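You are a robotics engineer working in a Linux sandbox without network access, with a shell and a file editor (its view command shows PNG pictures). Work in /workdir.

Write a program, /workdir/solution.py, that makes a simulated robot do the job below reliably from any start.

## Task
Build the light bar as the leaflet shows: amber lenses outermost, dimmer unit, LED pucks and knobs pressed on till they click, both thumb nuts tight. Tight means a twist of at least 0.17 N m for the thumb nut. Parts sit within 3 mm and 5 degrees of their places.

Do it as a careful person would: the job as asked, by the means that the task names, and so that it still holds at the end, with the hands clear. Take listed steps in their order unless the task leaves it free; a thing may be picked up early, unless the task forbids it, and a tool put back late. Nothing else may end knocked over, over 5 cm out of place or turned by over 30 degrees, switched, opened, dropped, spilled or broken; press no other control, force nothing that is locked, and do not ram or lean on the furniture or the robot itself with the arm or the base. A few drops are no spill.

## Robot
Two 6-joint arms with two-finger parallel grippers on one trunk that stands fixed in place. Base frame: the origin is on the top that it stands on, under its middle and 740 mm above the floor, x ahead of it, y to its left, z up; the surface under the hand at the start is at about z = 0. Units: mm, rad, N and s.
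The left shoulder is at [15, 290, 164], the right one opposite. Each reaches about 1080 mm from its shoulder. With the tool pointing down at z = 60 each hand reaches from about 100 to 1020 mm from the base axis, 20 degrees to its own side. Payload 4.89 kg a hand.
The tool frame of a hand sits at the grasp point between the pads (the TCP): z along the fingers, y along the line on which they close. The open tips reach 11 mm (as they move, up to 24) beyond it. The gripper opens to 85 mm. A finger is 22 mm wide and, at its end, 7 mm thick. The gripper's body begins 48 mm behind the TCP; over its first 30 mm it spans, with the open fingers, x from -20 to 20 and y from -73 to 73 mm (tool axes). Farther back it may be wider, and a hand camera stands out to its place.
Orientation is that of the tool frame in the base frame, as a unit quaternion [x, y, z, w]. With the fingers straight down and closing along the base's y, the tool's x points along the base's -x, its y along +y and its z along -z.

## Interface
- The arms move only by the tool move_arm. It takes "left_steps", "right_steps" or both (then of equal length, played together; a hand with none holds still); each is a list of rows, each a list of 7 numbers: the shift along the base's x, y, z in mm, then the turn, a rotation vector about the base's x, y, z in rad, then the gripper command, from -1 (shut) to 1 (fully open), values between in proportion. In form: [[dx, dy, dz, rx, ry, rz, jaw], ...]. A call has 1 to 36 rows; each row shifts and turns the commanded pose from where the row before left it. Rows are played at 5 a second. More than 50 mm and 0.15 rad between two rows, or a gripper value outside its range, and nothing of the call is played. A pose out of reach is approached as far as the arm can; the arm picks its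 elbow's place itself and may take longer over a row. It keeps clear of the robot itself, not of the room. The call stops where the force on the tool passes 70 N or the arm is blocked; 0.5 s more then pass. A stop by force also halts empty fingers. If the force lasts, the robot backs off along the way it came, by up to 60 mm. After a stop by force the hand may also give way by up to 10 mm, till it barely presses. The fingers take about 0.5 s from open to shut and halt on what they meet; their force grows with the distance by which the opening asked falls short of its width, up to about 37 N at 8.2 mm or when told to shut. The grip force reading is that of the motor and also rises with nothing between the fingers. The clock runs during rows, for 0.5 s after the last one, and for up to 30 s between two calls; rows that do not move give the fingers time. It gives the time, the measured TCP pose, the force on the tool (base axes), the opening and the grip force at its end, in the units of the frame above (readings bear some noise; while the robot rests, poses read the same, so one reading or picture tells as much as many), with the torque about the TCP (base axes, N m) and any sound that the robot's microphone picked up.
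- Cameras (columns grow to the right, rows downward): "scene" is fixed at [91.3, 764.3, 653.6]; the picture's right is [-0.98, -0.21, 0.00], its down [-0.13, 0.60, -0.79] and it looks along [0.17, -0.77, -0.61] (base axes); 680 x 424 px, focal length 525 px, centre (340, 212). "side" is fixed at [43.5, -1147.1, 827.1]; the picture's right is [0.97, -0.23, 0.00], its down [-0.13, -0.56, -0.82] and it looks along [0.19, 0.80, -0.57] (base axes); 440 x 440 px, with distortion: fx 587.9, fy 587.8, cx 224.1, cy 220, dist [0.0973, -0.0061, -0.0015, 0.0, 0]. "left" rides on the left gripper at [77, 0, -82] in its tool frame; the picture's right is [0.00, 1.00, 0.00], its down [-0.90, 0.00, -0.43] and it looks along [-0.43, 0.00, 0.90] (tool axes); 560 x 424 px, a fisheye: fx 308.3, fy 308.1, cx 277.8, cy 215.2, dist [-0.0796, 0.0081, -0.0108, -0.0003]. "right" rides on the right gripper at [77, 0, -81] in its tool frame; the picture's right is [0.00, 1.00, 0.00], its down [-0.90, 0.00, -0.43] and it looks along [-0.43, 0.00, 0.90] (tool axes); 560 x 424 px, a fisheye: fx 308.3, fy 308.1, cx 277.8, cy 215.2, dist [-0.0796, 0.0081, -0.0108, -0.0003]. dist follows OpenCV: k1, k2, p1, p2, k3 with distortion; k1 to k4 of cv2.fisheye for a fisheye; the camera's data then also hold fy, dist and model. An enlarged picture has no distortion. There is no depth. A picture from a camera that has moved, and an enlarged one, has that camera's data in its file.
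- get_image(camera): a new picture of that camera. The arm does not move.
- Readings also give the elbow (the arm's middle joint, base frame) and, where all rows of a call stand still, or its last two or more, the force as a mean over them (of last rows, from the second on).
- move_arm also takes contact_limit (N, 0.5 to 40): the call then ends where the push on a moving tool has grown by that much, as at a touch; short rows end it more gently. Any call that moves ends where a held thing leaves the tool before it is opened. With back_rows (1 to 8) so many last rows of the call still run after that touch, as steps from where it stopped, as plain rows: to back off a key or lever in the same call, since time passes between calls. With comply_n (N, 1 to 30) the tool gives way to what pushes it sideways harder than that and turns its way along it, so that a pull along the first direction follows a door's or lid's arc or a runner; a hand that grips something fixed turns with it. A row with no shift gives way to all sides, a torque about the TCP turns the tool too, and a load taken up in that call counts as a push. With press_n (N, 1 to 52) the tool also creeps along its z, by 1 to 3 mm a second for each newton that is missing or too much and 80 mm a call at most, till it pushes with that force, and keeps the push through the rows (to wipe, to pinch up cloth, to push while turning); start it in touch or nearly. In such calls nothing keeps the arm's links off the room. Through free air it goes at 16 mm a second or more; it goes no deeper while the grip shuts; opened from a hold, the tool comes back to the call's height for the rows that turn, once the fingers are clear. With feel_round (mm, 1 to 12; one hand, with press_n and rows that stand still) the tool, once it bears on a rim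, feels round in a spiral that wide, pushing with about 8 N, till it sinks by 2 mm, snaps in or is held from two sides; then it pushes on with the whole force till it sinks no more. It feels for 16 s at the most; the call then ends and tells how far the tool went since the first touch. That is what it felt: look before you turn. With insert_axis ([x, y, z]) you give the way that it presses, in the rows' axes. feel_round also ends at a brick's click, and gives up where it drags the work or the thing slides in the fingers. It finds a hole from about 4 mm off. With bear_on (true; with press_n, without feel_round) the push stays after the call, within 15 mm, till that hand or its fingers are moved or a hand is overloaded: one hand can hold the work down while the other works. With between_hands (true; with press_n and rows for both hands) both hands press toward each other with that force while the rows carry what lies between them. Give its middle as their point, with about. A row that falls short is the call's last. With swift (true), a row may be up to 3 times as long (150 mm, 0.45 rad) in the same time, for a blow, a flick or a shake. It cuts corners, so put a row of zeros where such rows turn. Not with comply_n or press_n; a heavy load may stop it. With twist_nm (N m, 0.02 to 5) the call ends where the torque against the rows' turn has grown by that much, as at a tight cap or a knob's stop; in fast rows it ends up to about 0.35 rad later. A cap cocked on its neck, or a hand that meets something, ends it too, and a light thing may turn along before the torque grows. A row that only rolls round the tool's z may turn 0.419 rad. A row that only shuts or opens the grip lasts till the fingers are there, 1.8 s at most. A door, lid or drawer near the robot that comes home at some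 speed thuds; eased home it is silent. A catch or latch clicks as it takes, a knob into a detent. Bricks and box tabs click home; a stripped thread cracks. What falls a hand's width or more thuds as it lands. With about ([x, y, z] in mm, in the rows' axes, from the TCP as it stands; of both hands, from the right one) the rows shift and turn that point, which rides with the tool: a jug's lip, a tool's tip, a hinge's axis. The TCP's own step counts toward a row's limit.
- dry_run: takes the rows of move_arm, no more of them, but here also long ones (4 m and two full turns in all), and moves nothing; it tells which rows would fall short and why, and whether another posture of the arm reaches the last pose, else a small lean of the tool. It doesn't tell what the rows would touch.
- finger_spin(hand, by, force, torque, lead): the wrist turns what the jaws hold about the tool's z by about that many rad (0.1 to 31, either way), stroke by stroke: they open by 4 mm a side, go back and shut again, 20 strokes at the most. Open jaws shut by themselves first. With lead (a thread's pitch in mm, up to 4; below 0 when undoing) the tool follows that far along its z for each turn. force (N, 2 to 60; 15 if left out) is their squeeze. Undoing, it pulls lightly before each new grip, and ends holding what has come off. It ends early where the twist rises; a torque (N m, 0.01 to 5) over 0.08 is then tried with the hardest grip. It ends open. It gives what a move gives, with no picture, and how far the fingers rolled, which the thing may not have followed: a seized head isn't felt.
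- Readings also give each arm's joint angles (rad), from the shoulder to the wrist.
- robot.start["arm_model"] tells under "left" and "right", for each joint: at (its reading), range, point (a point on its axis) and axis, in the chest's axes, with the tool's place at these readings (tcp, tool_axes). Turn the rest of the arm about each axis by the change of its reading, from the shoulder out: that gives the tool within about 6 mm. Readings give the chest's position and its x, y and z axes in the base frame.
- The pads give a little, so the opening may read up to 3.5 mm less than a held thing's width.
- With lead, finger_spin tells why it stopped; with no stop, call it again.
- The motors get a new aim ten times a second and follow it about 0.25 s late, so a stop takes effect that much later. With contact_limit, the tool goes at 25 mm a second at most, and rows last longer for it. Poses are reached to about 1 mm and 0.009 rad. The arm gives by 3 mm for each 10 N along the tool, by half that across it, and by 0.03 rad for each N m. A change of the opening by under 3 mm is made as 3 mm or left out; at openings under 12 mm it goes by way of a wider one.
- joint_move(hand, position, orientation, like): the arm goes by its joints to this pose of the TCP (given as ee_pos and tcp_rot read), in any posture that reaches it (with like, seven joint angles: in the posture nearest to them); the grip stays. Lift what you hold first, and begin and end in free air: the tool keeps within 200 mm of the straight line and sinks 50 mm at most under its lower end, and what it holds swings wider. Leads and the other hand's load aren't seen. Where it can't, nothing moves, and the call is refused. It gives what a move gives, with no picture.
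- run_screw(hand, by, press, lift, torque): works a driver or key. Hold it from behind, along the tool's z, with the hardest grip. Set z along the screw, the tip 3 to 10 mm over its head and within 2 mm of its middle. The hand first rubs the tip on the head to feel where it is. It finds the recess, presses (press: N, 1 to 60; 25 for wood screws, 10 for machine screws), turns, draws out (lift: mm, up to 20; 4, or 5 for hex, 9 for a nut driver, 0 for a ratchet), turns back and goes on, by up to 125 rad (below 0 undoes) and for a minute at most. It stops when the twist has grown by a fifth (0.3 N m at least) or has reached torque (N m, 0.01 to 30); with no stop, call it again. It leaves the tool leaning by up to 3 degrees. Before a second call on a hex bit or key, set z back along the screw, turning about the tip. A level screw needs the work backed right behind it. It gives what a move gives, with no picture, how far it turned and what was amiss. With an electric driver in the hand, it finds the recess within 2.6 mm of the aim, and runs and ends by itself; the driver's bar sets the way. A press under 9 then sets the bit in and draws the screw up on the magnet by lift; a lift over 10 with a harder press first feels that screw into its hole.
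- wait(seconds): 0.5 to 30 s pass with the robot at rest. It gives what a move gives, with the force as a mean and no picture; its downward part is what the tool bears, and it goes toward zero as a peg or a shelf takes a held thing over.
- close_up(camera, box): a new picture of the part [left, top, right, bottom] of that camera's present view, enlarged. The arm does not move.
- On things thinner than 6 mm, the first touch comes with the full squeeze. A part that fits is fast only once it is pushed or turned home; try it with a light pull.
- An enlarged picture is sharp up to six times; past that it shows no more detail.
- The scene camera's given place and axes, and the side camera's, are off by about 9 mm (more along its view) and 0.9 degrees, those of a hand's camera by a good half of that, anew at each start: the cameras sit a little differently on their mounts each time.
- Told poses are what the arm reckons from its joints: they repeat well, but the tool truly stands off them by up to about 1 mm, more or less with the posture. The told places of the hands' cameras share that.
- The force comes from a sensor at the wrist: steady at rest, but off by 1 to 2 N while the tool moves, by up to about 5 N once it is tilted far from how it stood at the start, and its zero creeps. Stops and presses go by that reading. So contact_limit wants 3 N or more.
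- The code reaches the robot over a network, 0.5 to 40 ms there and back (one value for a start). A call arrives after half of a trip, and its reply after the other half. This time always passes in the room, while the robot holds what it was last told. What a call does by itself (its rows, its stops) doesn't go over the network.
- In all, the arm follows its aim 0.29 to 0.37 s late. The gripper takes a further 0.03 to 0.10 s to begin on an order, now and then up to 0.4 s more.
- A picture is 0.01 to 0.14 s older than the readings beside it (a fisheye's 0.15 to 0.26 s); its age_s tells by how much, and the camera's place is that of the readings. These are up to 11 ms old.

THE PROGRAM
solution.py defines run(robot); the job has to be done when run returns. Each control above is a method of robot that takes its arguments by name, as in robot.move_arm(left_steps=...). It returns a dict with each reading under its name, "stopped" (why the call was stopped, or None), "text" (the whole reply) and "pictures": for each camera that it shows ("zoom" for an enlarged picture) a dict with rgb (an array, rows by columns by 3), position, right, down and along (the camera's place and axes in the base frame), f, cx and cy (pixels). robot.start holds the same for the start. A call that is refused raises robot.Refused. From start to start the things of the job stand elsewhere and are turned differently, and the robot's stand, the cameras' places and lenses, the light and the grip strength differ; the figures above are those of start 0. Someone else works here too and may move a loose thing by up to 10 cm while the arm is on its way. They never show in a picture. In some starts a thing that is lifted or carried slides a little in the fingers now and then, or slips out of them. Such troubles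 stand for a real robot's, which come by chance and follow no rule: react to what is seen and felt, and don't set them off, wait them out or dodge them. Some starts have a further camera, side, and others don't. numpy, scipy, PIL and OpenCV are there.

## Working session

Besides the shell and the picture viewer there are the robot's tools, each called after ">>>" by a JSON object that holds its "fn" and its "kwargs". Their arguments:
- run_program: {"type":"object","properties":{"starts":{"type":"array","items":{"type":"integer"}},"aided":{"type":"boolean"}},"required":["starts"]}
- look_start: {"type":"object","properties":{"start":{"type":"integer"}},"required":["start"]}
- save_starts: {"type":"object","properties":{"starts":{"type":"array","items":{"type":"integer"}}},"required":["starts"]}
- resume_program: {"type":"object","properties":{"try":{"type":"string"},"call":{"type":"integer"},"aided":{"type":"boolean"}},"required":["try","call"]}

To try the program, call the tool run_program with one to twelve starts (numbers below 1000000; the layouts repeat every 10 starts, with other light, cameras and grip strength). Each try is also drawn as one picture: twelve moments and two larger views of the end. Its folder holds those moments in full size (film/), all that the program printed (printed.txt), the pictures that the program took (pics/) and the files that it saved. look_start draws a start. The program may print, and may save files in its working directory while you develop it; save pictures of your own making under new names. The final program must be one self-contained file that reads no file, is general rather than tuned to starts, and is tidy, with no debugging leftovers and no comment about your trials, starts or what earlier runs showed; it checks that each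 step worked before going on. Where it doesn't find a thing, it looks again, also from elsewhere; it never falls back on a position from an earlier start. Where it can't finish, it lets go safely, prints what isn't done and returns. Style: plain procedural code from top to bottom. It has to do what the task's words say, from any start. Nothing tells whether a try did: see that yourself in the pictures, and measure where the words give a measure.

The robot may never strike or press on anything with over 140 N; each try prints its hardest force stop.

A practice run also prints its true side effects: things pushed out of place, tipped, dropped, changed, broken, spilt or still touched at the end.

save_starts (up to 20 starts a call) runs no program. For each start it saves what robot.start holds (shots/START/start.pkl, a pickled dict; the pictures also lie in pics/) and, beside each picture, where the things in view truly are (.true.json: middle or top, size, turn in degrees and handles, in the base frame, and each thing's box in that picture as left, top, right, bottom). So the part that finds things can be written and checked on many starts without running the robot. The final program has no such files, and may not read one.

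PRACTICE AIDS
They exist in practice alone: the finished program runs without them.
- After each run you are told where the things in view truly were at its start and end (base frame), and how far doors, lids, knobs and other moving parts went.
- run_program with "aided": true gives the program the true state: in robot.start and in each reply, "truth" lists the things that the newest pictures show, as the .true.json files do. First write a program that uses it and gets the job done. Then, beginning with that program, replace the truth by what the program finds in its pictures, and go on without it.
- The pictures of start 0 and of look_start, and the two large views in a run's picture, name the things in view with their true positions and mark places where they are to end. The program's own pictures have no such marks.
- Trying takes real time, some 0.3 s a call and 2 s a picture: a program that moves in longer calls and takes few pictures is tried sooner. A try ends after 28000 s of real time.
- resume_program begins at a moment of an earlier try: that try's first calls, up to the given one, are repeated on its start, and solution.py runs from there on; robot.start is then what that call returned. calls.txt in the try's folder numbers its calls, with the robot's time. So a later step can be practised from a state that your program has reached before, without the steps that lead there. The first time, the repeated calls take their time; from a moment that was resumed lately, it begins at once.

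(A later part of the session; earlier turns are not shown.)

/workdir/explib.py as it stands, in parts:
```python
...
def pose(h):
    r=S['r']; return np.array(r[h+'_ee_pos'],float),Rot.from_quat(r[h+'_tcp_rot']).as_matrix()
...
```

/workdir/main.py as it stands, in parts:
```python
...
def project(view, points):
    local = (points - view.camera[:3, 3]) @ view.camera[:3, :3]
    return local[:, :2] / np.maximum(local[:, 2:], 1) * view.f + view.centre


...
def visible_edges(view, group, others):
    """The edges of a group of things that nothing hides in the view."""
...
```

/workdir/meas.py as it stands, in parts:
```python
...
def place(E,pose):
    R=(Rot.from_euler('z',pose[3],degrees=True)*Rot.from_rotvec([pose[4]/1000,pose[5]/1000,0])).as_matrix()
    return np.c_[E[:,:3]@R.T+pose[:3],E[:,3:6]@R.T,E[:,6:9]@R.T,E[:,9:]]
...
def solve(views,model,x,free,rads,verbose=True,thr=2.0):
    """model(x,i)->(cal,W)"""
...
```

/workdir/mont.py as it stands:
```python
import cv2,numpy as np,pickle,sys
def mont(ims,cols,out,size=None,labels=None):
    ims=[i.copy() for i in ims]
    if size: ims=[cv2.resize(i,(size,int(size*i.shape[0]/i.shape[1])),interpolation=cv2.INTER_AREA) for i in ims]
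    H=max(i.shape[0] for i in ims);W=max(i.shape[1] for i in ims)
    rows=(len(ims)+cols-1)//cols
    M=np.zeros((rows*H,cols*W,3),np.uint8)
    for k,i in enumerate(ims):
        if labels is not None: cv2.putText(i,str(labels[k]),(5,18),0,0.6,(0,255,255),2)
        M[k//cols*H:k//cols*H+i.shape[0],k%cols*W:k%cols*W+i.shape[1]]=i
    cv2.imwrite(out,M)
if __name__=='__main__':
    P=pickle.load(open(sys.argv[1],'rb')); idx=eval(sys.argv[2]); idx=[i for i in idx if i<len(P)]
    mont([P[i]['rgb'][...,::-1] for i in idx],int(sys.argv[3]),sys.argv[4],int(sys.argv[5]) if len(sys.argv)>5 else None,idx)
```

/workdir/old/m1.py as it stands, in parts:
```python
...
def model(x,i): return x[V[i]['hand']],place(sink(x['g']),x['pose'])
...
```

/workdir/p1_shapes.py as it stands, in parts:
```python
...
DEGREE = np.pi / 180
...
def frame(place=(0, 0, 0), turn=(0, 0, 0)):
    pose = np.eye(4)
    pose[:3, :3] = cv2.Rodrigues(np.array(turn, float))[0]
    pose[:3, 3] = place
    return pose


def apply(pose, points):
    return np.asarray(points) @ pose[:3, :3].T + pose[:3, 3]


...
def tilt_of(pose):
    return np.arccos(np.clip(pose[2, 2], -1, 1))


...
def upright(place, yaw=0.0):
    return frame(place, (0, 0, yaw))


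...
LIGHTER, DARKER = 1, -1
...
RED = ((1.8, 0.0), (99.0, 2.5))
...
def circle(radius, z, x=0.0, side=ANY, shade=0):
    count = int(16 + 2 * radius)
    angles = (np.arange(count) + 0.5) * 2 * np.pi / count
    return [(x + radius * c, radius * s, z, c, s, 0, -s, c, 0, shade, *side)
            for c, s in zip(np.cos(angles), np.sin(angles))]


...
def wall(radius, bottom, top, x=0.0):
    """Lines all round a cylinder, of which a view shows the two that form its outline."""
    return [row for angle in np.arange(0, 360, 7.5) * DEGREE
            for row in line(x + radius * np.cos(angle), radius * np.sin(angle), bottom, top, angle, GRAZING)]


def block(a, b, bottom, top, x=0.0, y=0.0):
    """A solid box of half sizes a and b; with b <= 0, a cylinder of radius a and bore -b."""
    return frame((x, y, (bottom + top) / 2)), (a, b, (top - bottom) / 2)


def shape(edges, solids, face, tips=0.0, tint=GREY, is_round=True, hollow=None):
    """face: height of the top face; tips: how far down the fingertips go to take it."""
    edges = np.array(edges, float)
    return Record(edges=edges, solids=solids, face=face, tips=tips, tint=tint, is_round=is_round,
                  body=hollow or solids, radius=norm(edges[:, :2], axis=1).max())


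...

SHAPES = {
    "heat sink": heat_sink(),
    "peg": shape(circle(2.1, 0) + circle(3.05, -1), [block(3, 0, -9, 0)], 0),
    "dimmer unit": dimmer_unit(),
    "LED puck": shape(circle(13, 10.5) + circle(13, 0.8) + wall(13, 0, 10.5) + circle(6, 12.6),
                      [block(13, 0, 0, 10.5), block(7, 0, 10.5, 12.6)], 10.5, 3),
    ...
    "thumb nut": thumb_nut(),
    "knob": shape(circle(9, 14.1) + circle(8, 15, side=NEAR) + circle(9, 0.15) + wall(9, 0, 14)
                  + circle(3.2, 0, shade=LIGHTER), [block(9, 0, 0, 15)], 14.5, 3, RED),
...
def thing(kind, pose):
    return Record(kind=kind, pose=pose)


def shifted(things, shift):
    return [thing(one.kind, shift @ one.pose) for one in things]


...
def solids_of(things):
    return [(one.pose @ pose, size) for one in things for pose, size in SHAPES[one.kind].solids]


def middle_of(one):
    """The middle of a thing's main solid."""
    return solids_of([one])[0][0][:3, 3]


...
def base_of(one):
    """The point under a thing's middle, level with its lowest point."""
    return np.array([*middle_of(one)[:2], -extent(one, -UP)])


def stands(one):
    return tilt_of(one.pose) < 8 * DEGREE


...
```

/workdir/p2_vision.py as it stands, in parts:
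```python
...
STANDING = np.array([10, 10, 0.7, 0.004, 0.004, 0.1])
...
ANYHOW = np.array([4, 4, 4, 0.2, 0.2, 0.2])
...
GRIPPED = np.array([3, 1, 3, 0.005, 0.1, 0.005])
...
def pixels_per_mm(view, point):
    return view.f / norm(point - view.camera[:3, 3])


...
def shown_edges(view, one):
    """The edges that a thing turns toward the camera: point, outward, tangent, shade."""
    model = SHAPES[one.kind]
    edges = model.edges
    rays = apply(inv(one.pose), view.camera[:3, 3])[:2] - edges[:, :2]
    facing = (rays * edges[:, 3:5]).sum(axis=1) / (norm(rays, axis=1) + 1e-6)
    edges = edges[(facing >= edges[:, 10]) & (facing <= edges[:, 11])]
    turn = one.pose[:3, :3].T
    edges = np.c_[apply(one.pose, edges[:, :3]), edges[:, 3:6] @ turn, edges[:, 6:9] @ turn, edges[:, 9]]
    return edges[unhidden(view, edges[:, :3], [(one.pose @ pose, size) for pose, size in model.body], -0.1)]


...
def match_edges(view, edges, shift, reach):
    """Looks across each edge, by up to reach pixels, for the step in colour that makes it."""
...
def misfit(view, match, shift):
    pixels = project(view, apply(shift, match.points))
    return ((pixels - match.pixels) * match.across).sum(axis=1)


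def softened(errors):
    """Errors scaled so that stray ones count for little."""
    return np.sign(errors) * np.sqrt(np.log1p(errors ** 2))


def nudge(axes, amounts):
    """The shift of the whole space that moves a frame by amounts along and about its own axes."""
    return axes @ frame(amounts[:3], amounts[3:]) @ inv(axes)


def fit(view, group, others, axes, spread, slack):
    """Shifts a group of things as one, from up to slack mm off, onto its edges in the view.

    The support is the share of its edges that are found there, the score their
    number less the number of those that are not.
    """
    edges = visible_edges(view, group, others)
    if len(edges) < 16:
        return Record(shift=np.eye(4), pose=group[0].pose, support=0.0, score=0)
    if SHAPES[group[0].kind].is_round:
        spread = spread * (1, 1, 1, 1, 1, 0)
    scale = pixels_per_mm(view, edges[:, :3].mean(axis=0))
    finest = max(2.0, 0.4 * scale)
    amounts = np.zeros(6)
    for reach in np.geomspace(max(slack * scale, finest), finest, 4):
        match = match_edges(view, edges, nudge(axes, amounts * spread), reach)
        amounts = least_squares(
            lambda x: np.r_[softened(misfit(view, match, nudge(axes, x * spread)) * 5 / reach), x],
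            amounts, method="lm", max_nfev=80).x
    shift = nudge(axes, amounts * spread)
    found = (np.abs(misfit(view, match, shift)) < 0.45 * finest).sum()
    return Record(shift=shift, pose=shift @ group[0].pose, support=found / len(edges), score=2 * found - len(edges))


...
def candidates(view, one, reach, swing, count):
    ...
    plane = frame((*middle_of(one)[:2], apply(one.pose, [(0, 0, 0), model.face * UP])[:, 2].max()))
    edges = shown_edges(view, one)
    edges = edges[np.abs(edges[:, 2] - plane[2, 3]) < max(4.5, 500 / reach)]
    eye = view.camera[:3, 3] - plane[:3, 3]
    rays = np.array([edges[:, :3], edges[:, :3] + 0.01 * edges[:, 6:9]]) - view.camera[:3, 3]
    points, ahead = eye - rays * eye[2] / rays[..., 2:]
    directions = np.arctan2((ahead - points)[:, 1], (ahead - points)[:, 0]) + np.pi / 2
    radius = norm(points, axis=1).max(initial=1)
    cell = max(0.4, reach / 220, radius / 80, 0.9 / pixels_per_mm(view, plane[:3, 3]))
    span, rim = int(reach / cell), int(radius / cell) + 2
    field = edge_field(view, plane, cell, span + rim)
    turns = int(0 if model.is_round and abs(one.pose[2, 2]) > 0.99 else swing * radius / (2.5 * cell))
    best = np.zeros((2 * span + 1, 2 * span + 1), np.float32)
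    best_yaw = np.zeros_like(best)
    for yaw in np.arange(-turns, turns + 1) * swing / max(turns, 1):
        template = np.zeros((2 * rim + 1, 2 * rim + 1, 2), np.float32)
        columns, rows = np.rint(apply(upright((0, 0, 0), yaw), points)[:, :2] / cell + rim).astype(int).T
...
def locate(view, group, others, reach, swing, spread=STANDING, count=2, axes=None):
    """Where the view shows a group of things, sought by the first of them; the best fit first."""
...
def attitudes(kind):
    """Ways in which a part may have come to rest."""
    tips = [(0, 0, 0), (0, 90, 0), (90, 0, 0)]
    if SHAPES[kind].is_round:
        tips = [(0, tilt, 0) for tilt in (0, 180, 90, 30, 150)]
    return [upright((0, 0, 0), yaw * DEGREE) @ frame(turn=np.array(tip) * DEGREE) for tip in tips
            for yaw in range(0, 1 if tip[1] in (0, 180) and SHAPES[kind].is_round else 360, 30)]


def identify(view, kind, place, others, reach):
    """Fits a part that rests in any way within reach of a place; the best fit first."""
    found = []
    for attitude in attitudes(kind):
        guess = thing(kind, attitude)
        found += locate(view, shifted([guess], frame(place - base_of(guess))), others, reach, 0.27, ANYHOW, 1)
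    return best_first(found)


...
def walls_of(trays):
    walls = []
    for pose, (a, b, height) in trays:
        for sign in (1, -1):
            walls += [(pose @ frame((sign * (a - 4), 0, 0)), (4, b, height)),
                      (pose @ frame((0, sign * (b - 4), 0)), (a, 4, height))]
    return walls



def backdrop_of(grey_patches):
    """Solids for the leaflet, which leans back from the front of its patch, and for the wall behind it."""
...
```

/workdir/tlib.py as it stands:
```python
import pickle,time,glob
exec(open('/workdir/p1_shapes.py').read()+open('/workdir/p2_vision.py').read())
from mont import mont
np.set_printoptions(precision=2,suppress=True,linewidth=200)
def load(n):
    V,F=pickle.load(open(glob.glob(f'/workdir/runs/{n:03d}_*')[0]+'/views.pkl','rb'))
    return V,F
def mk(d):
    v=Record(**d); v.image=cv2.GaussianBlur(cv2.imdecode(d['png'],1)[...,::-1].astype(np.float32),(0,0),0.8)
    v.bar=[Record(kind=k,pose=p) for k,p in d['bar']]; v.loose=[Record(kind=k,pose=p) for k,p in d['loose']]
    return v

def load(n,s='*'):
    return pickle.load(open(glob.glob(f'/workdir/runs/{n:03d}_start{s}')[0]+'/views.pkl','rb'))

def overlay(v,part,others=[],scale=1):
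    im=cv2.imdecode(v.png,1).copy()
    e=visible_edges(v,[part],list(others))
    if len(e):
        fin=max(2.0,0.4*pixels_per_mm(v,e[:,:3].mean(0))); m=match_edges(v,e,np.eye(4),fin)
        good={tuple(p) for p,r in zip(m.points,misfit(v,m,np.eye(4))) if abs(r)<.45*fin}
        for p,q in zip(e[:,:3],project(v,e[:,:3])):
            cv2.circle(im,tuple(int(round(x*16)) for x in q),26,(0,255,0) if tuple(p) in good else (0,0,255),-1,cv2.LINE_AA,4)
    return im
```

View /workdir/v/a.png

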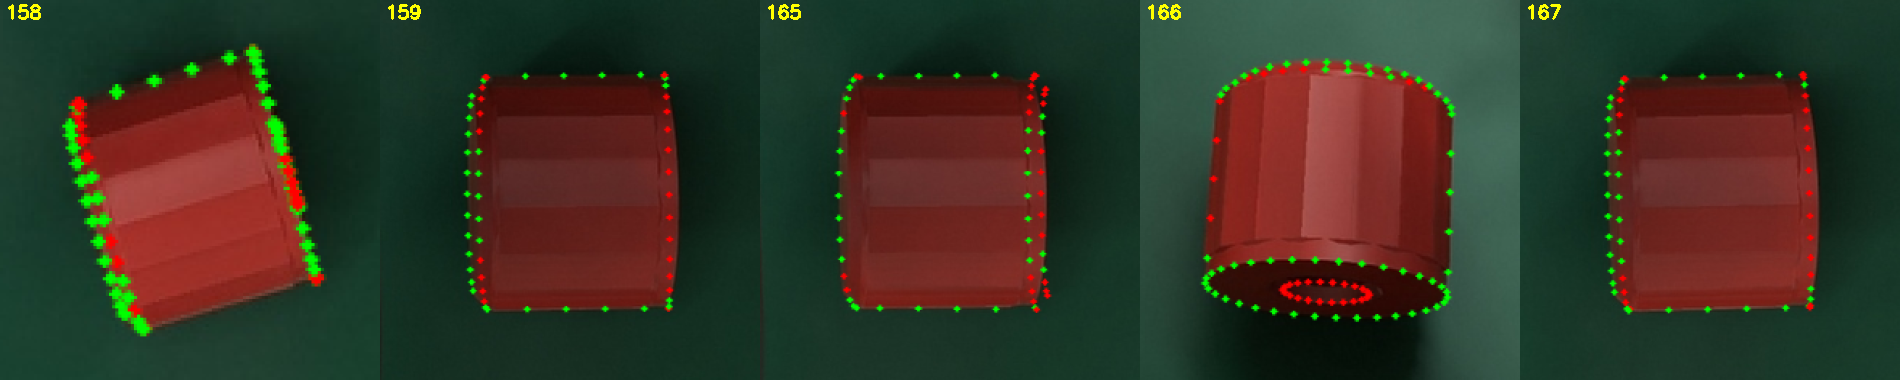

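```bash
cd /workdir && python3 - <<'E'
import re
s=open('p2_vision.py').read()
a=s.index('def softened(errors):'); b=s.index('def nudge(')
s=s[:a]+s[b:]
old=s[s.index('    if SHAPES[group[0].kind].is_round:\n        spread = spread'):s.index('    shift = nudge(axes, amounts * spread)\n    found')]
new='''    if SHAPES[group[0].kind].is_round and abs(axes[:3, 2] @ group[0].pose[:3, 2]) > 0.9:
        spread = spread * (1, 1, 1, 1, 1, 0)
    scale = pixels_per_mm(view, edges[:, :3].mean(axis=0))
    finest = max(2.0, 0.4 * scale)
    amounts = np.zeros(6)
    for reach in np.geomspace(max(slack * scale, finest), finest, 5):
        match = match_edges(view, edges, nudge(axes, amounts * spread), reach)
        errors, *varied = (misfit(view, match, nudge(axes, (amounts + step) * spread)) * 5 / reach
                           for step in np.eye(7)[:, 1:] / 1000)
        amounts += robust_step(errors, 1000 * (varied - errors), amounts)
'''
s=s.replace(old,new)
s=s.replace('''def fit(view, group''','''def robust_step(errors, slopes, amounts):
    """The change of amounts that best cancels the errors and keeps the amounts small; stray errors count for little."""
    step = np.zeros(6)
    for _ in range(15):
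        weighted = slopes / (1 + (errors + step @ slopes) ** 2)
        step = -np.linalg.solve(weighted @ slopes.T + np.eye(6), weighted @ errors + amounts)
    return step


def fit(view, group''')
s=s.replace("cell = max(0.4, reach / 220, radius / 80,","cell = max(np.clip(reach / 60, 0.4, 1.1), radius / 80,")
s=s.replace("    return walls\n\n\n\ndef","    return walls\n\n\ndef")
open('p2_vision.py','w').write(s)
E
cat > t19.py <<'E'
# regression: old fit against new on logged views
from tlib import *
import sys,collections
O={}; exec(open('old/v3/p1_shapes.py').read()+open('old/v3/p2_vision.py').read(),O)
rng=np.random.default_rng(0); S=collections.defaultdict(list)
for st in sys.argv[1].split(','):
    V,F=load(18,st)
    for i,d in enumerate(V[:75]):
        fs=[f for f in F if f[0]==i]
        if not fs or d['by'] not in('look_at_bar','look_at_part','look_at_held'): continue
        v=mk(d); f=fs[0] if d['by']=='look_at_bar' else max(fs,key=lambda f:(2*f[2]-1)*f[3])
        if f[2]<.62: continue
        g=[thing(*t) for t in f[1]]
        if d['by']=='look_at_bar': 
            pt=apply(v.camera,(0,0,150)); axes=upright((*pt[:2],24)); spread=STANDING; slack=2.5; off=np.r_[rng.normal(0,.7,2),0,0,0,0]; others=v.loose+([thing(d['held'][0],d['tool']@d['held'][1])] if d['held'] else [])
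        elif d['by']=='look_at_part': axes=solids_of(g)[0][0]; spread=STANDING if stands(g[0]) else ANYHOW; slack=1.5; off=np.r_[rng.normal(0,.3,3),0,0,0]; others=v.bar+v.loose
        else: axes=d['tool']@frame((0,0,15)); spread=GRIPPED; slack=1.5; off=np.r_[rng.normal(0,.4,3),0,rng.normal(0,.015),0]; others=v.bar
        g0=shifted(g,nudge(axes,off)); out=[]
        for fn in (O['fit'],fit):
            t=time.time(); r=fn(v,g0,others,axes,spread,slack); p=apply(inv(f[1][0][1]),axes[:3,3])
            out+=[r.support,norm(apply(r.pose,p)-axes[:3,3]),time.time()-t]
        S[d['by'],g[0].kind].append(out)
for k,x in sorted(S.items()):
    x=np.array(x); print(k,len(x),'old',x[:,:3].mean(0),x[:,1].max().round(2),'new',x[:,3:].mean(0),x[:,4].max().round(2),'worst',(x[:,3]-x[:,0]).min().round(2))
E
python3 t19.py 30,31,33,36,38
```

```text
('look_at_bar', 'heat sink') 85 old [0.91 0.02 0.15] 0.1 new [0.91 0.02 0.11] 0.1 worst -0.01
('look_at_held', 'LED puck') 47 old [0.92 0.03 0.05] 0.16 new [0.92 0.03 0.02] 0.16 worst -0.01
('look_at_held', 'amber lens') 1 old [0.92 0.03 0.05] 0.03 new [0.92 0.03 0.02] 0.03 worst 0.0
('look_at_held', 'dimmer unit') 5 old [0.81 0.04 0.06] 0.14 new [0.82 0.04 0.02] 0.17 worst 0.0
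('look_at_held', 'reflector cup') 9 old [0.91 0.01 0.05] 0.02 new [0.9  0.01 0.03] 0.02 worst -0.01
('look_at_part', 'LED puck') 35 old [0.93 0.19 0.05] 3.0 new [0.93 0.19 0.02] 3.2 worst -0.03
('look_at_part', 'amber lens') 2 old [0.97 0.01 0.04] 0.01 new [0.97 0.01 0.02] 0.01 worst 0.0
('look_at_part', 'dimmer unit') 6 old [0.94 0.03 0.06] 0.05 new [0.94 0.03 0.03] 0.04 worst -0.01
('look_at_part', 'reflector cup') 12 old [0.95 0.01 0.05] 0.02 new [0.95 0.01 0.03] 0.01 worst 0.0
```

```bash
cd /workdir && cat t13.py; grep -h TRUTH runs/017_start*/log.txt | grep knob | cut -c1-200; grep -n "knob" runs/018_start3[03]/log.txt | grep "look_at_part\|ident" | grep -v "t0 \[" | cut -c1-200 | head -30
```

```text
# (r,z) maps of edge response for a kind, from fitted views; near and far halves separately
from tlib import *
import sys
def response(v,pose,rs,zs,half):
    g=v.image; gx=cv2.Sobel(g,-1,1,0)/8; gy=cv2.Sobel(g,-1,0,1)/8
    eye=apply(inv(pose),v.camera[:3,3]); a0=np.arctan2(eye[1],eye[0])+(0 if half=='near' else np.pi)
    a=a0+np.linspace(-1.2,1.2,40); out=np.zeros((len(zs),len(rs)))
    for i,z in enumerate(zs):
        P=np.stack([rs[:,None]*np.cos(a),rs[:,None]*np.sin(a),np.full((len(rs),40),z)],-1).reshape(-1,3)
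        T=np.tile(np.c_[-np.sin(a),np.cos(a),0*a],(len(rs),1))
        p=project(v,apply(pose,P)); t=project(v,apply(pose,P+.01*T))-p; t/=norm(t,axis=1,keepdims=True)
        X=sample(gx,p.reshape(len(rs),40,2)); Y=sample(gy,p.reshape(len(rs),40,2)); t=t.reshape(len(rs),40,2)
        s=norm(X*t[...,1:]-Y*t[...,:1],axis=-1)
        out[i]=(s/(s+2)).mean(1)
    return out
def peaks(M,rs,zs,n=6):
    M=M.copy(); r=[]
    for _ in range(n):
        i,j=np.unravel_index(M.argmax(),M.shape); r.append(f'r{rs[j]:.1f} z{zs[i]:.1f} {M[i,j]:.2f}')
        M[max(0,i-12):i+13,max(0,j-8):j+9]=0
    return r
if __name__=='__main__':
    kind=sys.argv[1]; rs=np.arange(1,22,.1); zs=np.arange(-2,float(sys.argv[2]),.25); acc={'near':[],'far':[]}
    for st in '3','4','7','9','10':
        V,F=load(16,st)
        for vid,g,sup,n,a,b in F:
            if len(g)==1 and g[0][0]==kind and V[vid]['by'] in sys.argv[3] and sup>.85:
                v=mk(V[vid])
                for h in acc: acc[h].append(response(v,g[0][1],rs,zs,h))
    ims=[]
    for h in acc:
        M=np.mean(acc[h],0); print(h,len(acc[h]),peaks(M,rs,zs,8)); ims.append(cv2.resize(cv2.applyColorMap((M[::-1]/M.max()*255).astype(np.uint8),cv2.COLORMAP_JET),None,fx=3,fy=5))
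    cv2.imwrite('v/a.png',np.hstack(ims))
runs/018_start30/log.txt:939:    > look_at_part  right knob[349.12, -456.51, 4.4, 90.0, 0.0] #1396 real3042
runs/018_start30/log.txt:943:    < look_at_part knob[350.06, -457.08, 4.44, 90.0, 0.23] 
runs/018_start30/log.txt:954:      ident v158 knob [0.74/46 t88 [309.9  13.7   2.9]] [0.69/23 t88 [310.5  13.3   0.9]]
runs/018_start30/log.txt:960:    > look_at_part  left knob[315.02, 19.09, 9.0, -133.56, 88.22] #1448 real3105
runs/018_start30/log.txt:963:      ident v159 knob 
runs/018_start30/log.txt:968:      ident v164 knob [0.74/46 t88 [310.1  13.7   3. ]] [0.66/19 t88 [310.8  13.3   0.8]]
runs/018_start30/log.txt:974:    > look_at_part  left knob[315.28, 19.15, 8.99, -133.5, 88.06] #1495 real3152
runs/018_start30/log.txt:977:      ident v165 knob [0.61/13 t82 [309.9  14.7   3.7]] [0.61/13 t92 [309.7  13.8   3. ]]
runs/018_start30/log.txt:978:    < look_at_part knob[305.07, 9.09, 12.67, 49.15, 82.34] 
runs/018_start30/log.txt:983:    > look_at_part  left knob[305.07, 9.09, 12.67, 49.15, 82.34] #1510 real3167
runs/018_start30/log.txt:986:      ident v166 knob [0.67/32 t86 [310.6  12.9   1. ]] [0.70/24 t92 [312.   14.3   3.6]]
runs/018_start30/log.txt:987:    < look_at_part knob[315.85, 18.25, 8.97, -134.32, 85.52] 
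runs/018_start30/log.txt:992:    > look_at_part  left knob[315.85, 18.25, 8.97, -134.32, 85.52] #1538 real3188
runs/018_start30/log.txt:995:      ident v167 knob 
runs/018_start30/log.txt:1000:      ident v172 knob [0.65/25 t89 [309.8  13.9   3.3]] [0.63/15 t92 [309.8  13.4   1.5]]
runs/018_start30/log.txt:1001:      ident v173 knob 
runs/018_start30/log.txt:1002:      ident v173 knob 
runs/018_start30/log.txt:1003:      ident v173 knob 
runs/018_start30/log.txt:1004:      ident v174 knob 
runs/018_start30/log.txt:1005:      ident v174 knob 
runs/018_start30/log.txt:1006:      ident v174 knob 
runs/018_start30/log.txt:1007:      ident v175 knob 
runs/018_start30/log.txt:1008:      ident v175 knob 
runs/018_start30/log.txt:1009:      ident v175 knob 
runs/018_start30/log.txt:1010:      ident v176 knob 
runs/018_start30/log.txt:1011:      ident v176 knob 
runs/018_start30/log.txt:1012:      ident v176 knob 
runs/018_start30/log.txt:1013:      ident v177 knob 
runs/018_start30/log.txt:1014:      ident v177 knob 
runs/018_start30/log.txt:1015:      ident v177 knob 
```

```bash
cd /workdir && python3 - <<'E'
from tlib import *
ims=[];lab=[]
for run,st in ((18,'30'),(18,'33'),(18,'37'),(18,'31')):
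    V,F=load(run,st)
    for i,d in enumerate(V):
        fs=[f for f in F if f[0]==i and f[1][0][0]=='knob' and f[2]>.55 and tilt_of(f[1][0][1])>.6]
        if fs and d['by']!='overview':
            v=mk(d); f=max(fs,key=lambda f:f[2]*f[3]); p=thing(*f[1][0])
            c=project(v,middle_of(p)[None])[0]; h=int(15*pixels_per_mm(v,middle_of(p)))
            im=cv2.imdecode(d['png'],1)[max(0,int(c[1])-h):int(c[1])+h,max(0,int(c[0])-h):int(c[0])+h]
            im=(255*(im/255.)**.7).astype(np.uint8)
            ims.append(im); lab.append(f'{st}:{i} t{tilt_of(p.pose)/DEGREE:.0f} {f[2]:.2f}')
print(lab)
mont(ims,6,'v/a.png',310,lab)
E
```

```text
['30:158 t88 0.74', '30:159 t93 0.58', '30:164 t88 0.74', '30:165 t82 0.61', '30:166 t86 0.67', '30:167 t93 0.57', '30:172 t89 0.65', '30:187 t88 0.73', '30:188 t92 0.61', '30:189 t90 0.96', '30:190 t89 0.80', '30:191 t90 0.92', '30:197 t176 0.90', '30:198 t180 0.75', '30:199 t175 0.87', '30:200 t91 0.91', '30:201 t90 1.00']
```

View /workdir/v/a.png

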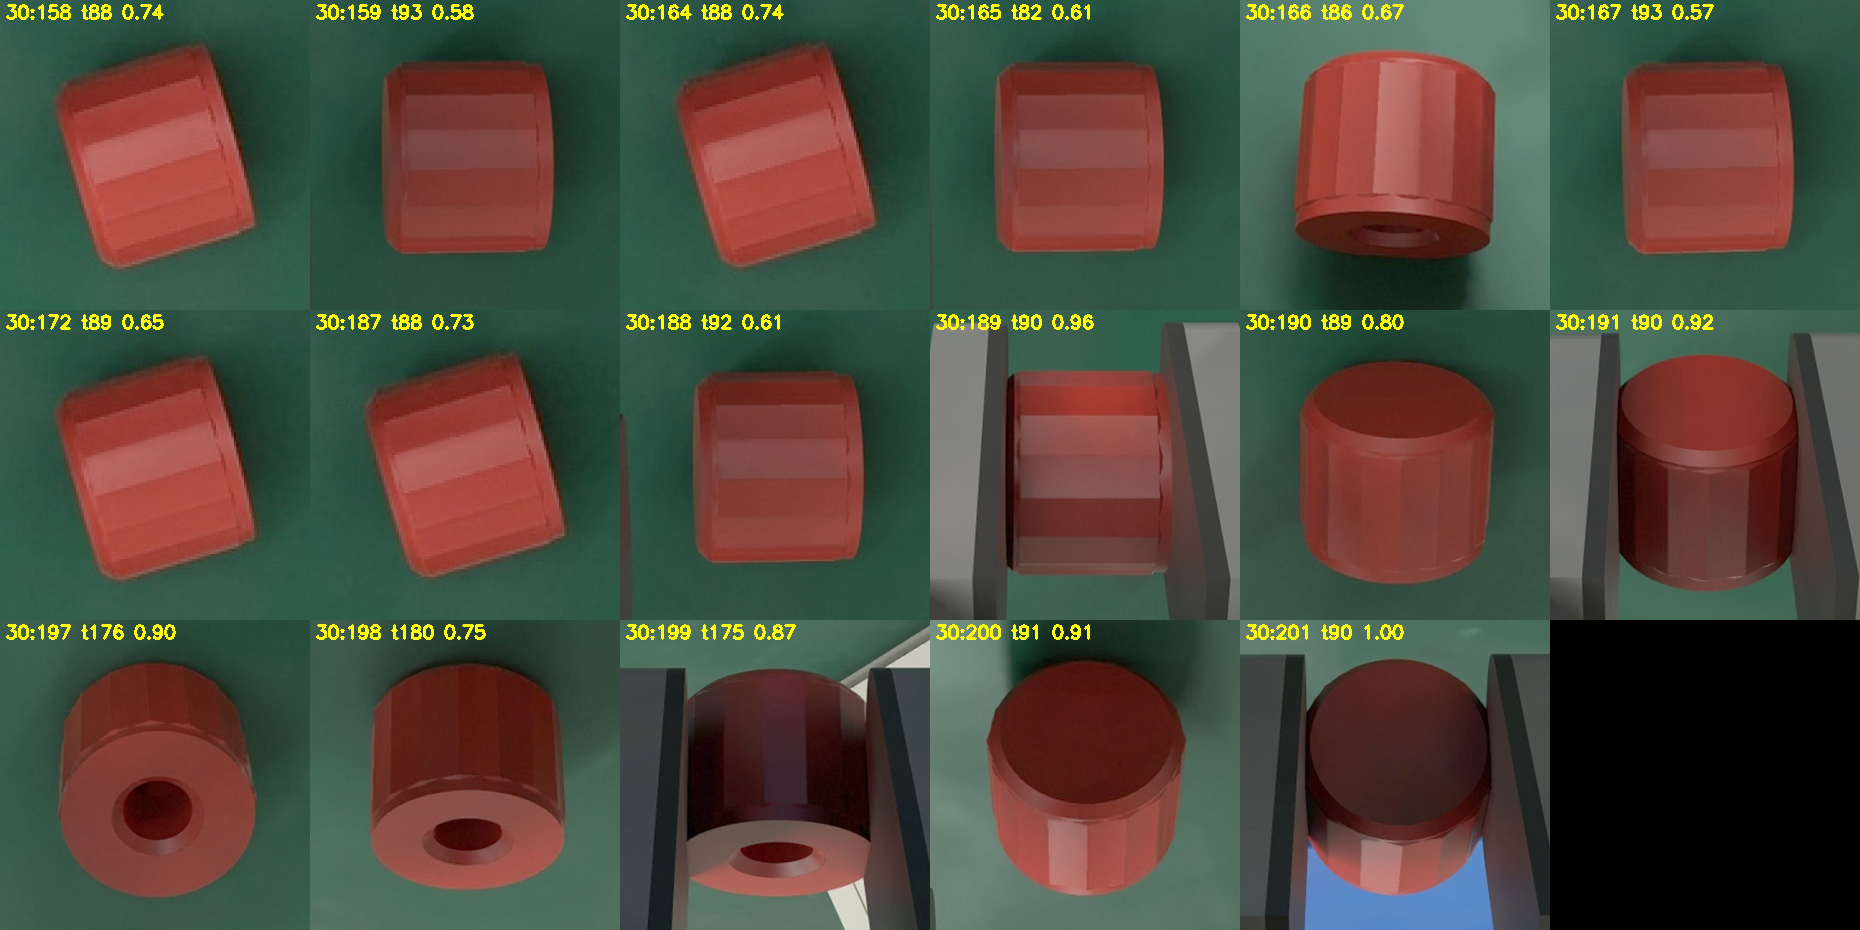

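```bash
cd /workdir && grep -n "v18[789]\|v19[0-9]\|v20[01]\|set_down\|plan_grasp (" runs/018_start30/log.txt | awk -F: '$1>1030' | cut -c1-200 | head -50
cat > t20.py <<'E'
from tlib import *
V,F=load(18,'30'); data=[]
for i in (158,159,166,167,172,187,188,189,190,191,197,198,199,200,201):
    v=mk(V[i]); fs=[f for f in F if f[0]==i and f[1][0][0]=='knob']; f=max(fs,key=lambda f:f[2]*f[3]); data.append((v,f[1][0][1],'any'))
for st in '3','4','7','9':
    V,F=load(16,st)
    for vid,g,sup,n,a,b in F:
        if len(g)==1 and g[0][0]=='knob' and V[vid]['by'] in('look_at_part','look_at_held') and sup>.75: data.append((mk(V[vid]),g[0][1],V[vid]['by']))
pickle.dump(data,open('v/knobs.pkl','wb')); print(len(data))
E
python3 t20.py
```

```text
1060:      ident v187 knob [0.73/44 t88 [310.2  13.6   2.7]] [0.70/25 t90 [310.5  13.2   0.4]]
1065:    < plan_grasp (left,5.52,0.26,0,0,rank6.9) 
1067:      fit v188 knob 1 sup 0.59/59 [-3.02 -1.12 -0.05] [-1.53  4.36 -0.  ] res 0.50
1068:      fit v188 knob 1 sup 0.37/60 [-4.48 -1.    0.48] [-6.01 -0.8  -0.  ] res 0.73
1069:      ident v188 knob [0.61/13 t92 [309.5  13.6   3. ]]
1075:  > set_down  #1669 real3410
1077:      fit v189 knob 1 sup 0.96/26 [-1.79  0.25  0.84] [0.2  2.47 0.  ] res 0.44
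1081:  < set_down None knob[370.3, -5.3, 9.0, 135.05, 89.8]
1084:    < plan_grasp (left,5.50,0.00,0,0,rank6.7) 
1086:      fit v190 knob 1 sup 0.80/76 [-1.52  0.53  1.17] [ 0.44 -0.68  0.  ] res 0.41
1087:      fit v190 knob 1 sup 0.17/75 [-3.86  0.41  1.55] [-2.03  6.74  0.  ] res 1.01
1088:      ident v190 knob [0.77/41 t89 [364.9   1.5   1.5]]
1094:  > set_down  #1705 real3439
1096:      fit v191 knob 1 sup 0.92/52 [-0.38 -0.32 -0.73] [ 0.  -0.3  0. ] res 0.61
1100:  < set_down None knob[359.7, -5.3, 9.0, 45.0, 90.0]
1103:    < plan_grasp (left,3.93,-0.52,0,0,rank2.4) 
1105:      ident v192 knob 
1112:    < plan_grasp (left,5.24,0.00,0,0,rank0.1) 
1114:      fit v197 knob 1 sup 0.72/74 [0.01 0.41 0.87] [ 0.06 -0.07 -0.  ] res 0.10
1115:      fit v197 knob 1 sup 0.22/74 [-1.06 -0.1  -0.16] [-0.06  0.03  0.  ] res 0.89
1116:      ident v197 knob [0.90/46 t176 [386.2  29.4   0.8]] [0.73/34 t6 [385.6  30.1   2.6]]
1121:    < plan_grasp (left,5.24,-0.52,0,0,rank7.2) 
1123:      fit v198 knob 1 sup 0.70/93 [0.11 0.25 0.11] [0.16 4.63 0.  ] res 0.32
1124:      fit v198 knob 1 sup 0.25/93 [-3.56 -0.2   2.61] [1.81 1.74 0.  ] res 0.87
1125:      ident v198 knob [0.75/45 t180 [386.3  28.8   0.5]] [0.74/36 t0 [386.4  28.8   1.2]]
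1131:  > set_down  #1790 real3524
1133:      fit v199 knob 1 sup 0.59/68 [-0.28  0.09 -0.7 ] [-0.14  0.02  0.  ] res 0.32
1134:      fit v199 knob 1 sup 0.59/68 [ 1.07 -0.01 -1.49] [-0.14  0.03  0.  ] res 0.30
1135:      fit v199 knob 1 sup 0.57/68 [-0.81  0.25 -0.38] [-0.1  12.01  0.  ] res 0.29
1136:      fit v199 knob 1 sup 0.87/68 [-1.76  0.24  3.29] [-0.08 -7.15  0.  ] res 0.72
1137:      fit v199 knob 1 sup 0.64/66 [-4.06  0.43  3.72] [-0.09 19.04  0.  ] res 0.93
1138:      fit v199 knob 1 sup 0.50/1 [-3.07 -0.32  5.87] [0.07 2.21 0.  ] res 0.63
1142:  < set_down None knob[363.05, -7.24, 9.0, -105.06, 90.0]
1145:    < plan_grasp (left,4.45,-0.52,0,0,rank1.9) 
1147:      fit v200 knob 1 sup 0.91/75 [-0.37  0.25 -0.35] [ 0.48 -0.46 -0.  ] res 0.20
1148:      fit v200 knob 1 sup 0.48/75 [ 1.37  0.34 -3.95] [ 5.56 -4.54 -0.  ] res 0.81
1149:      ident v200 knob [0.84/50 t91 [362.4  -2.9  -0.4]]
1155:  > set_down  #1828 real3559
1157:      fit v201 knob 1 sup 1.00/52 [ 0.09 -0.08  0.28] [ 0.17  0.96 -0.  ] res 0.18
1161:  < set_down None knob[379.99, -0.0, 0.01, -85.19, 0.09]
1164:    < plan_grasp (left,5.24,0.00,0,0,rank0.1) 
35
```

```bash
cd /workdir && cat > t21.py <<'E'
from tlib import *
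data=pickle.load(open('v/knobs.pkl','rb'))
names='rt zt rc zc rw rb zb ro ri zi'.split()
p=dict(zip(names,[8,15,9,14.1,9,9,.15,4.2,3.15,1.]))
def build(p):
    g=Record(**p)
    SHAPES['knob']=shape(circle(g.rc,g.zc)+circle(g.rt,g.zt)+circle(g.rb,g.zb)+wall(g.rw,0,14)+circle(g.ro,0)+circle(g.ri,g.zi,shade=LIGHTER),[block(9,0,0,15)],14.5,3,RED)
def ev(p,show=False):
    build(p); tot=[]
    for v,pose,by in data:
        part=thing('knob',pose)
        if by=='look_at_part': pose=upright((*pose[:2,3],4.4)); part=thing('knob',pose)
        r=fit(v,[part],[],solids_of([part])[0][0],STANDING if by=='look_at_part' else ANYHOW*[1,1,1,.2,.2,.2],.8)
        e=visible_edges(v,[thing('knob',r.pose)],[]); 
        if len(e)<5: continue
        fin=max(2.0,0.4*pixels_per_mm(v,e[:,:3].mean(0))); m=match_edges(v,e,np.eye(4),fin*1.5)
        tot.append(np.exp(-(misfit(v,m,np.eye(4))/(.45*fin))**2).sum()/len(e))
        if show: print(round(r.support,2),end=' ')
    return np.mean(tot)
best=ev(p,1); print(best)
for st in (.3,.15,.15):
    for k in names:
        for s in (st,-st):
            q=dict(p); q[k]+=s; x=ev(q)
            if x>best+.001: best,p=x,q; break
    print({k:round(x,2) for k,x in p.items()},best)
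ev(p,1)
E
python3 t21.py
```

```text
0.84 0.57 0.89 0.51 0.74 0.82 0.6 1.0 0.83 0.93 0.59 0.92 0.59 0.88 0.94 0.78 0.9 0.76 0.94 0.71 0.88 0.89 0.7 0.92 0.75 0.9 0.93 0.77 0.94 0.82 0.85 0.67 0.76 0.91 0.89 0.733669770800119
{'rt': 8, 'zt': 15.3, 'rc': 9, 'zc': 14.1, 'rw': 9.3, 'rb': 9, 'zb': 0.15, 'ro': 4.2, 'ri': 3.15, 'zi': 0.7} 0.7618159365588526
{'rt': 8, 'zt': 15.3, 'rc': 9, 'zc': 14.1, 'rw': 9.3, 'rb': 9, 'zb': 0.15, 'ro': 4.2, 'ri': 3.15, 'zi': 0.7} 0.7618159365588526
{'rt': 8, 'zt': 15.3, 'rc': 9, 'zc': 14.1, 'rw': 9.3, 'rb': 9, 'zb': 0.15, 'ro': 4.2, 'ri': 3.15, 'zi': 0.7} 0.7618159365588526
0.83 0.54 0.93 0.48 0.8 0.82 0.87 1.0 0.79 0.87 0.69 0.83 0.82 0.9 0.88 0.85 0.91 0.9 0.96 0.84 0.9 0.9 0.86 0.94 0.87 0.96 0.96 0.81 0.94 0.88 0.79 0.77 0.86 0.89 0.9 
```

```bash
cd /workdir && python3 - <<'E'
s=open('p2_vision.py').read()
s=s.replace("is_round and abs(axes[:3, 2] @ group[0].pose[:3, 2]) > 0.9:","is_round:")
s=s.replace("""    tips = [(0, 0, 0), (0, 90, 0), (90, 0, 0)]
""","""    tips = [(0, 0, 0), (0, 90, 0), (90, 0, 0), (0, 18, 0), (18, 0, 0)]
""")
s=s.replace("""        found += locate(view, shifted([guess], frame(place - base_of(guess))), others, reach, 0.27, ANYHOW, 1)
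""","""        level = np.r_[ANYHOW[:3], 0.01 + ANYHOW[3:] * np.abs(attitude[2, :3])]
        for spread in (level, ANYHOW):
            found += locate(view, shifted([guess], frame(place - base_of(guess))), others, reach, 0.27, spread, 1)
""")
s=s.replace("""    rays = apply(inv(one.pose), view.camera[:3, 3])[:2] - edges[:, :2]
""","""    eye = apply(inv(one.pose), view.camera[:3, 3])
    if abs(eye[2] - model.face / 2) < 0.25 * norm(eye):
        edges = edges[edges[:, 9] == 0]
    rays = eye[:2] - edges[:, :2]
""")
open('p2_vision.py','w').write(s)
s=open('p1_shapes.py').read()
a=s.index('    "knob": shape('); b=s.index('}\nPOST')
s=s[:a]+'    "knob": knob(),\n'+s[b:]
s=s.replace('''SHAPES = {''','''def knob():
    rows = circle(9, 14.1) + circle(8, 15.2) + circle(9, 0.15) + wall(9.25, 0, 14)
    rows += circle(4.2, 0) + circle(3.15, 0.8, shade=LIGHTER)
    return shape(rows, [block(9, 0, 0, 15)], 14.5, 3, RED)


SHAPES = {''')
open('p1_shapes.py','w').write(s)
E
cat > t22.py <<'E'
from tlib import *
import sys
ims=[];lab=[]
def go(run,st,i,kind,place,reach,others=True):
    V,F=load(run,st); v=mk(V[i]); t=time.time()
    if place is None:
        f=max([f for f in F if f[0]==i and f[1][0][0]==kind],key=lambda f:f[2]*f[3]); place=base_of(thing(*f[1][0])); place[2]=0
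    r=identify(v,kind,np.array(place,float),v.bar+v.loose,reach)
    print(st,i,kind,'%.1fs'%(time.time()-t),*[f'[{x.support:.2f}/{x.score} {x.pose[:3,2].round(2)} {base_of(thing(kind,x.pose)).round(1)}]' for x in r[:1]+[y for y in r if y.pose[:3,2]@r[0].pose[:3,2]<0.9][:1]])
    ims.append(overlay(v,thing(kind,r[0].pose),v.bar) if r else cv2.imdecode(v.png,1)); lab.append(f'{st}:{i}')
if __name__=='__main__':
    for i in (158,159,165,166,167,172,188,190,197,198,200): go(18,'30',i,'knob',None,12)
    ims.clear(); lab.clear()
    go(18,'34',20,'dimmer unit',(306.6,189.5,0),12); go(18,'34',25,'dimmer unit',(300,180,0),45)
    go(18,'32',74,'amber lens',(191,25,64),45)
    mont(ims,3,'v/a.png',600,lab)
E
python3 t22.py; grep -n "v7[0-9]" runs/018_start32/log.txt | cut -c1-180 | head -30
```

```text
30 158 knob 3.6s [0.90/82 [-0.69 -0.73  0.02] [310.5  12.9  -0.3]] [0.90/62 [ 0.69  0.73 -0.02] [310.4  12.6  -1. ]]
30 159 knob 4.1s [0.97/72 [-0.7  -0.71  0.07] [310.4  12.8  -0.8]] [0.68/27 [ 0.68  0.73 -0.  ] [309.2  13.5   4.8]]
30 165 knob 4.1s [0.97/66 [-0.69 -0.72  0.07] [310.4  13.1  -0.4]] [0.64/19 [0.68 0.74 0.01] [309.4  13.9   3.5]]
30 166 knob 4.3s [0.76/62 [-0.69 -0.72  0.08] [310.3  12.5  -0.6]] [0.63/20 [ 0.7   0.72 -0.03] [309.1  11.6  -4.4]]
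30 167 knob 4.3s [0.91/64 [-0.69 -0.72  0.07] [310.1  13.   -0.5]] [0.68/28 [ 0.68  0.73 -0.  ] [309.   13.7   5.1]]
30 172 knob 3.7s [0.86/74 [-0.68 -0.73  0.02] [310.4  13.2   0.3]] [0.86/54 [ 0.68  0.73 -0.01] [310.5  12.7  -1.1]]
30 188 knob 3.9s [0.94/62 [-0.69 -0.72  0.07] [310.3  12.8  -0.6]] [0.70/27 [ 0.68  0.74 -0.  ] [308.7  14.    5. ]]
30 190 knob 4.4s [0.82/58 [-0.7   0.71 -0.  ] [365.8   0.6  -0.1]]
30 197 knob 4.5s [0.90/93 [ 0.   -0.01 -1.  ] [386.5  28.9   0.3]] [0.64/25 [ 0. -0.  1.] [386.6  28.7   0.9]]
30 198 knob 6.7s [0.87/87 [-0. -0. -1.] [386.5  28.5   0.3]] [0.69/35 [ 0. -0.  1.] [386.5  28.6   1.1]]
30 200 knob 6.7s [0.86/65 [ 0.25  0.97 -0.  ] [362.4  -2.7  -0.3]]
34 20 dimmer unit 16.8s [0.98/167 [ 0.01 -0.3   0.95] [305.  193.9  -0.1]]
34 25 dimmer unit 13.6s [0.84/142 [ 0.01 -0.3   0.96] [305.1 193.8  -0.3]]
32 74 amber lens 5.4s [0.64/34 [-0.   -0.04 -1.  ] [191.7  29.5  69.8]] [0.62/23 [0.01 0.31 0.95] [191.4  23.2  53.6]]
402:      ident v70 amber lens 
403:      ident v70 amber lens 
404:      ident v70 amber lens 
405:      ident v71 amber lens 
406:      ident v71 amber lens 
407:      ident v71 amber lens 
408:      ident v72 amber lens 
409:      ident v72 amber lens 
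410:      ident v72 amber lens 
411:      ident v73 amber lens 
412:      ident v73 amber lens [0.71/9 t133 [ 189.6 -189.2   20.8]]
413:      ident v73 amber lens 
414:      ident v74 amber lens 
415:      ident v74 amber lens 
416:      ident v74 amber lens [0.64/27 t18 [191.3  23.8  55.1]]
417:      ident v75 amber lens 
418:      ident v75 amber lens 
419:      ident v75 amber lens 
426:      fit v76 amber lens 1 sup 0.96/81 [-0.09 -0.41 -0.37] [0.11 0.05 0.  ] res 0.07
427:      fit v76 amber lens 1 sup 0.12/82 [0.93 0.15 0.18] [-0.1   0.01 -0.  ] res 0.72
428:      ident v76 amber lens [0.98/78 t0 [ 292.1 -327.4    4. ]] [0.64/34 t180 [ 292.1 -327.4    5.9]]
435:        fit v77 heat sink 14 sup 0.70/487 [ 0.24 -0.17  0.17] [ 0.57  0.14 -0.15] res 0.27
436:      < look_at_bar v77 [188.26, -82.18, 0.17, 87.97, 0.0]
437:      fit v77 reflector cup 1 sup 0.42/179 [-0.07  0.29 -0.  ] [-0.01 -0.04  0.  ] res 0.36
441:      fit v78 amber lens 1 sup 0.86/78 [ 0.13 -0.67  0.43] [-0.15  0.72 -0.  ] res 0.11
449:        fit v79 heat sink 14 sup 0.69/488 [-0.06 -0.16  0.21] [0.51 0.19 0.  ] res 0.24
450:      < look_at_bar v79 [188.21, -82.34, 0.21, 87.98, 0.0]
451:      fit v79 reflector cup 1 sup 0.40/179 [ 0.01  0.15 -0.  ] [ 0.02  0.03 -0.  ] res 0.51
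```

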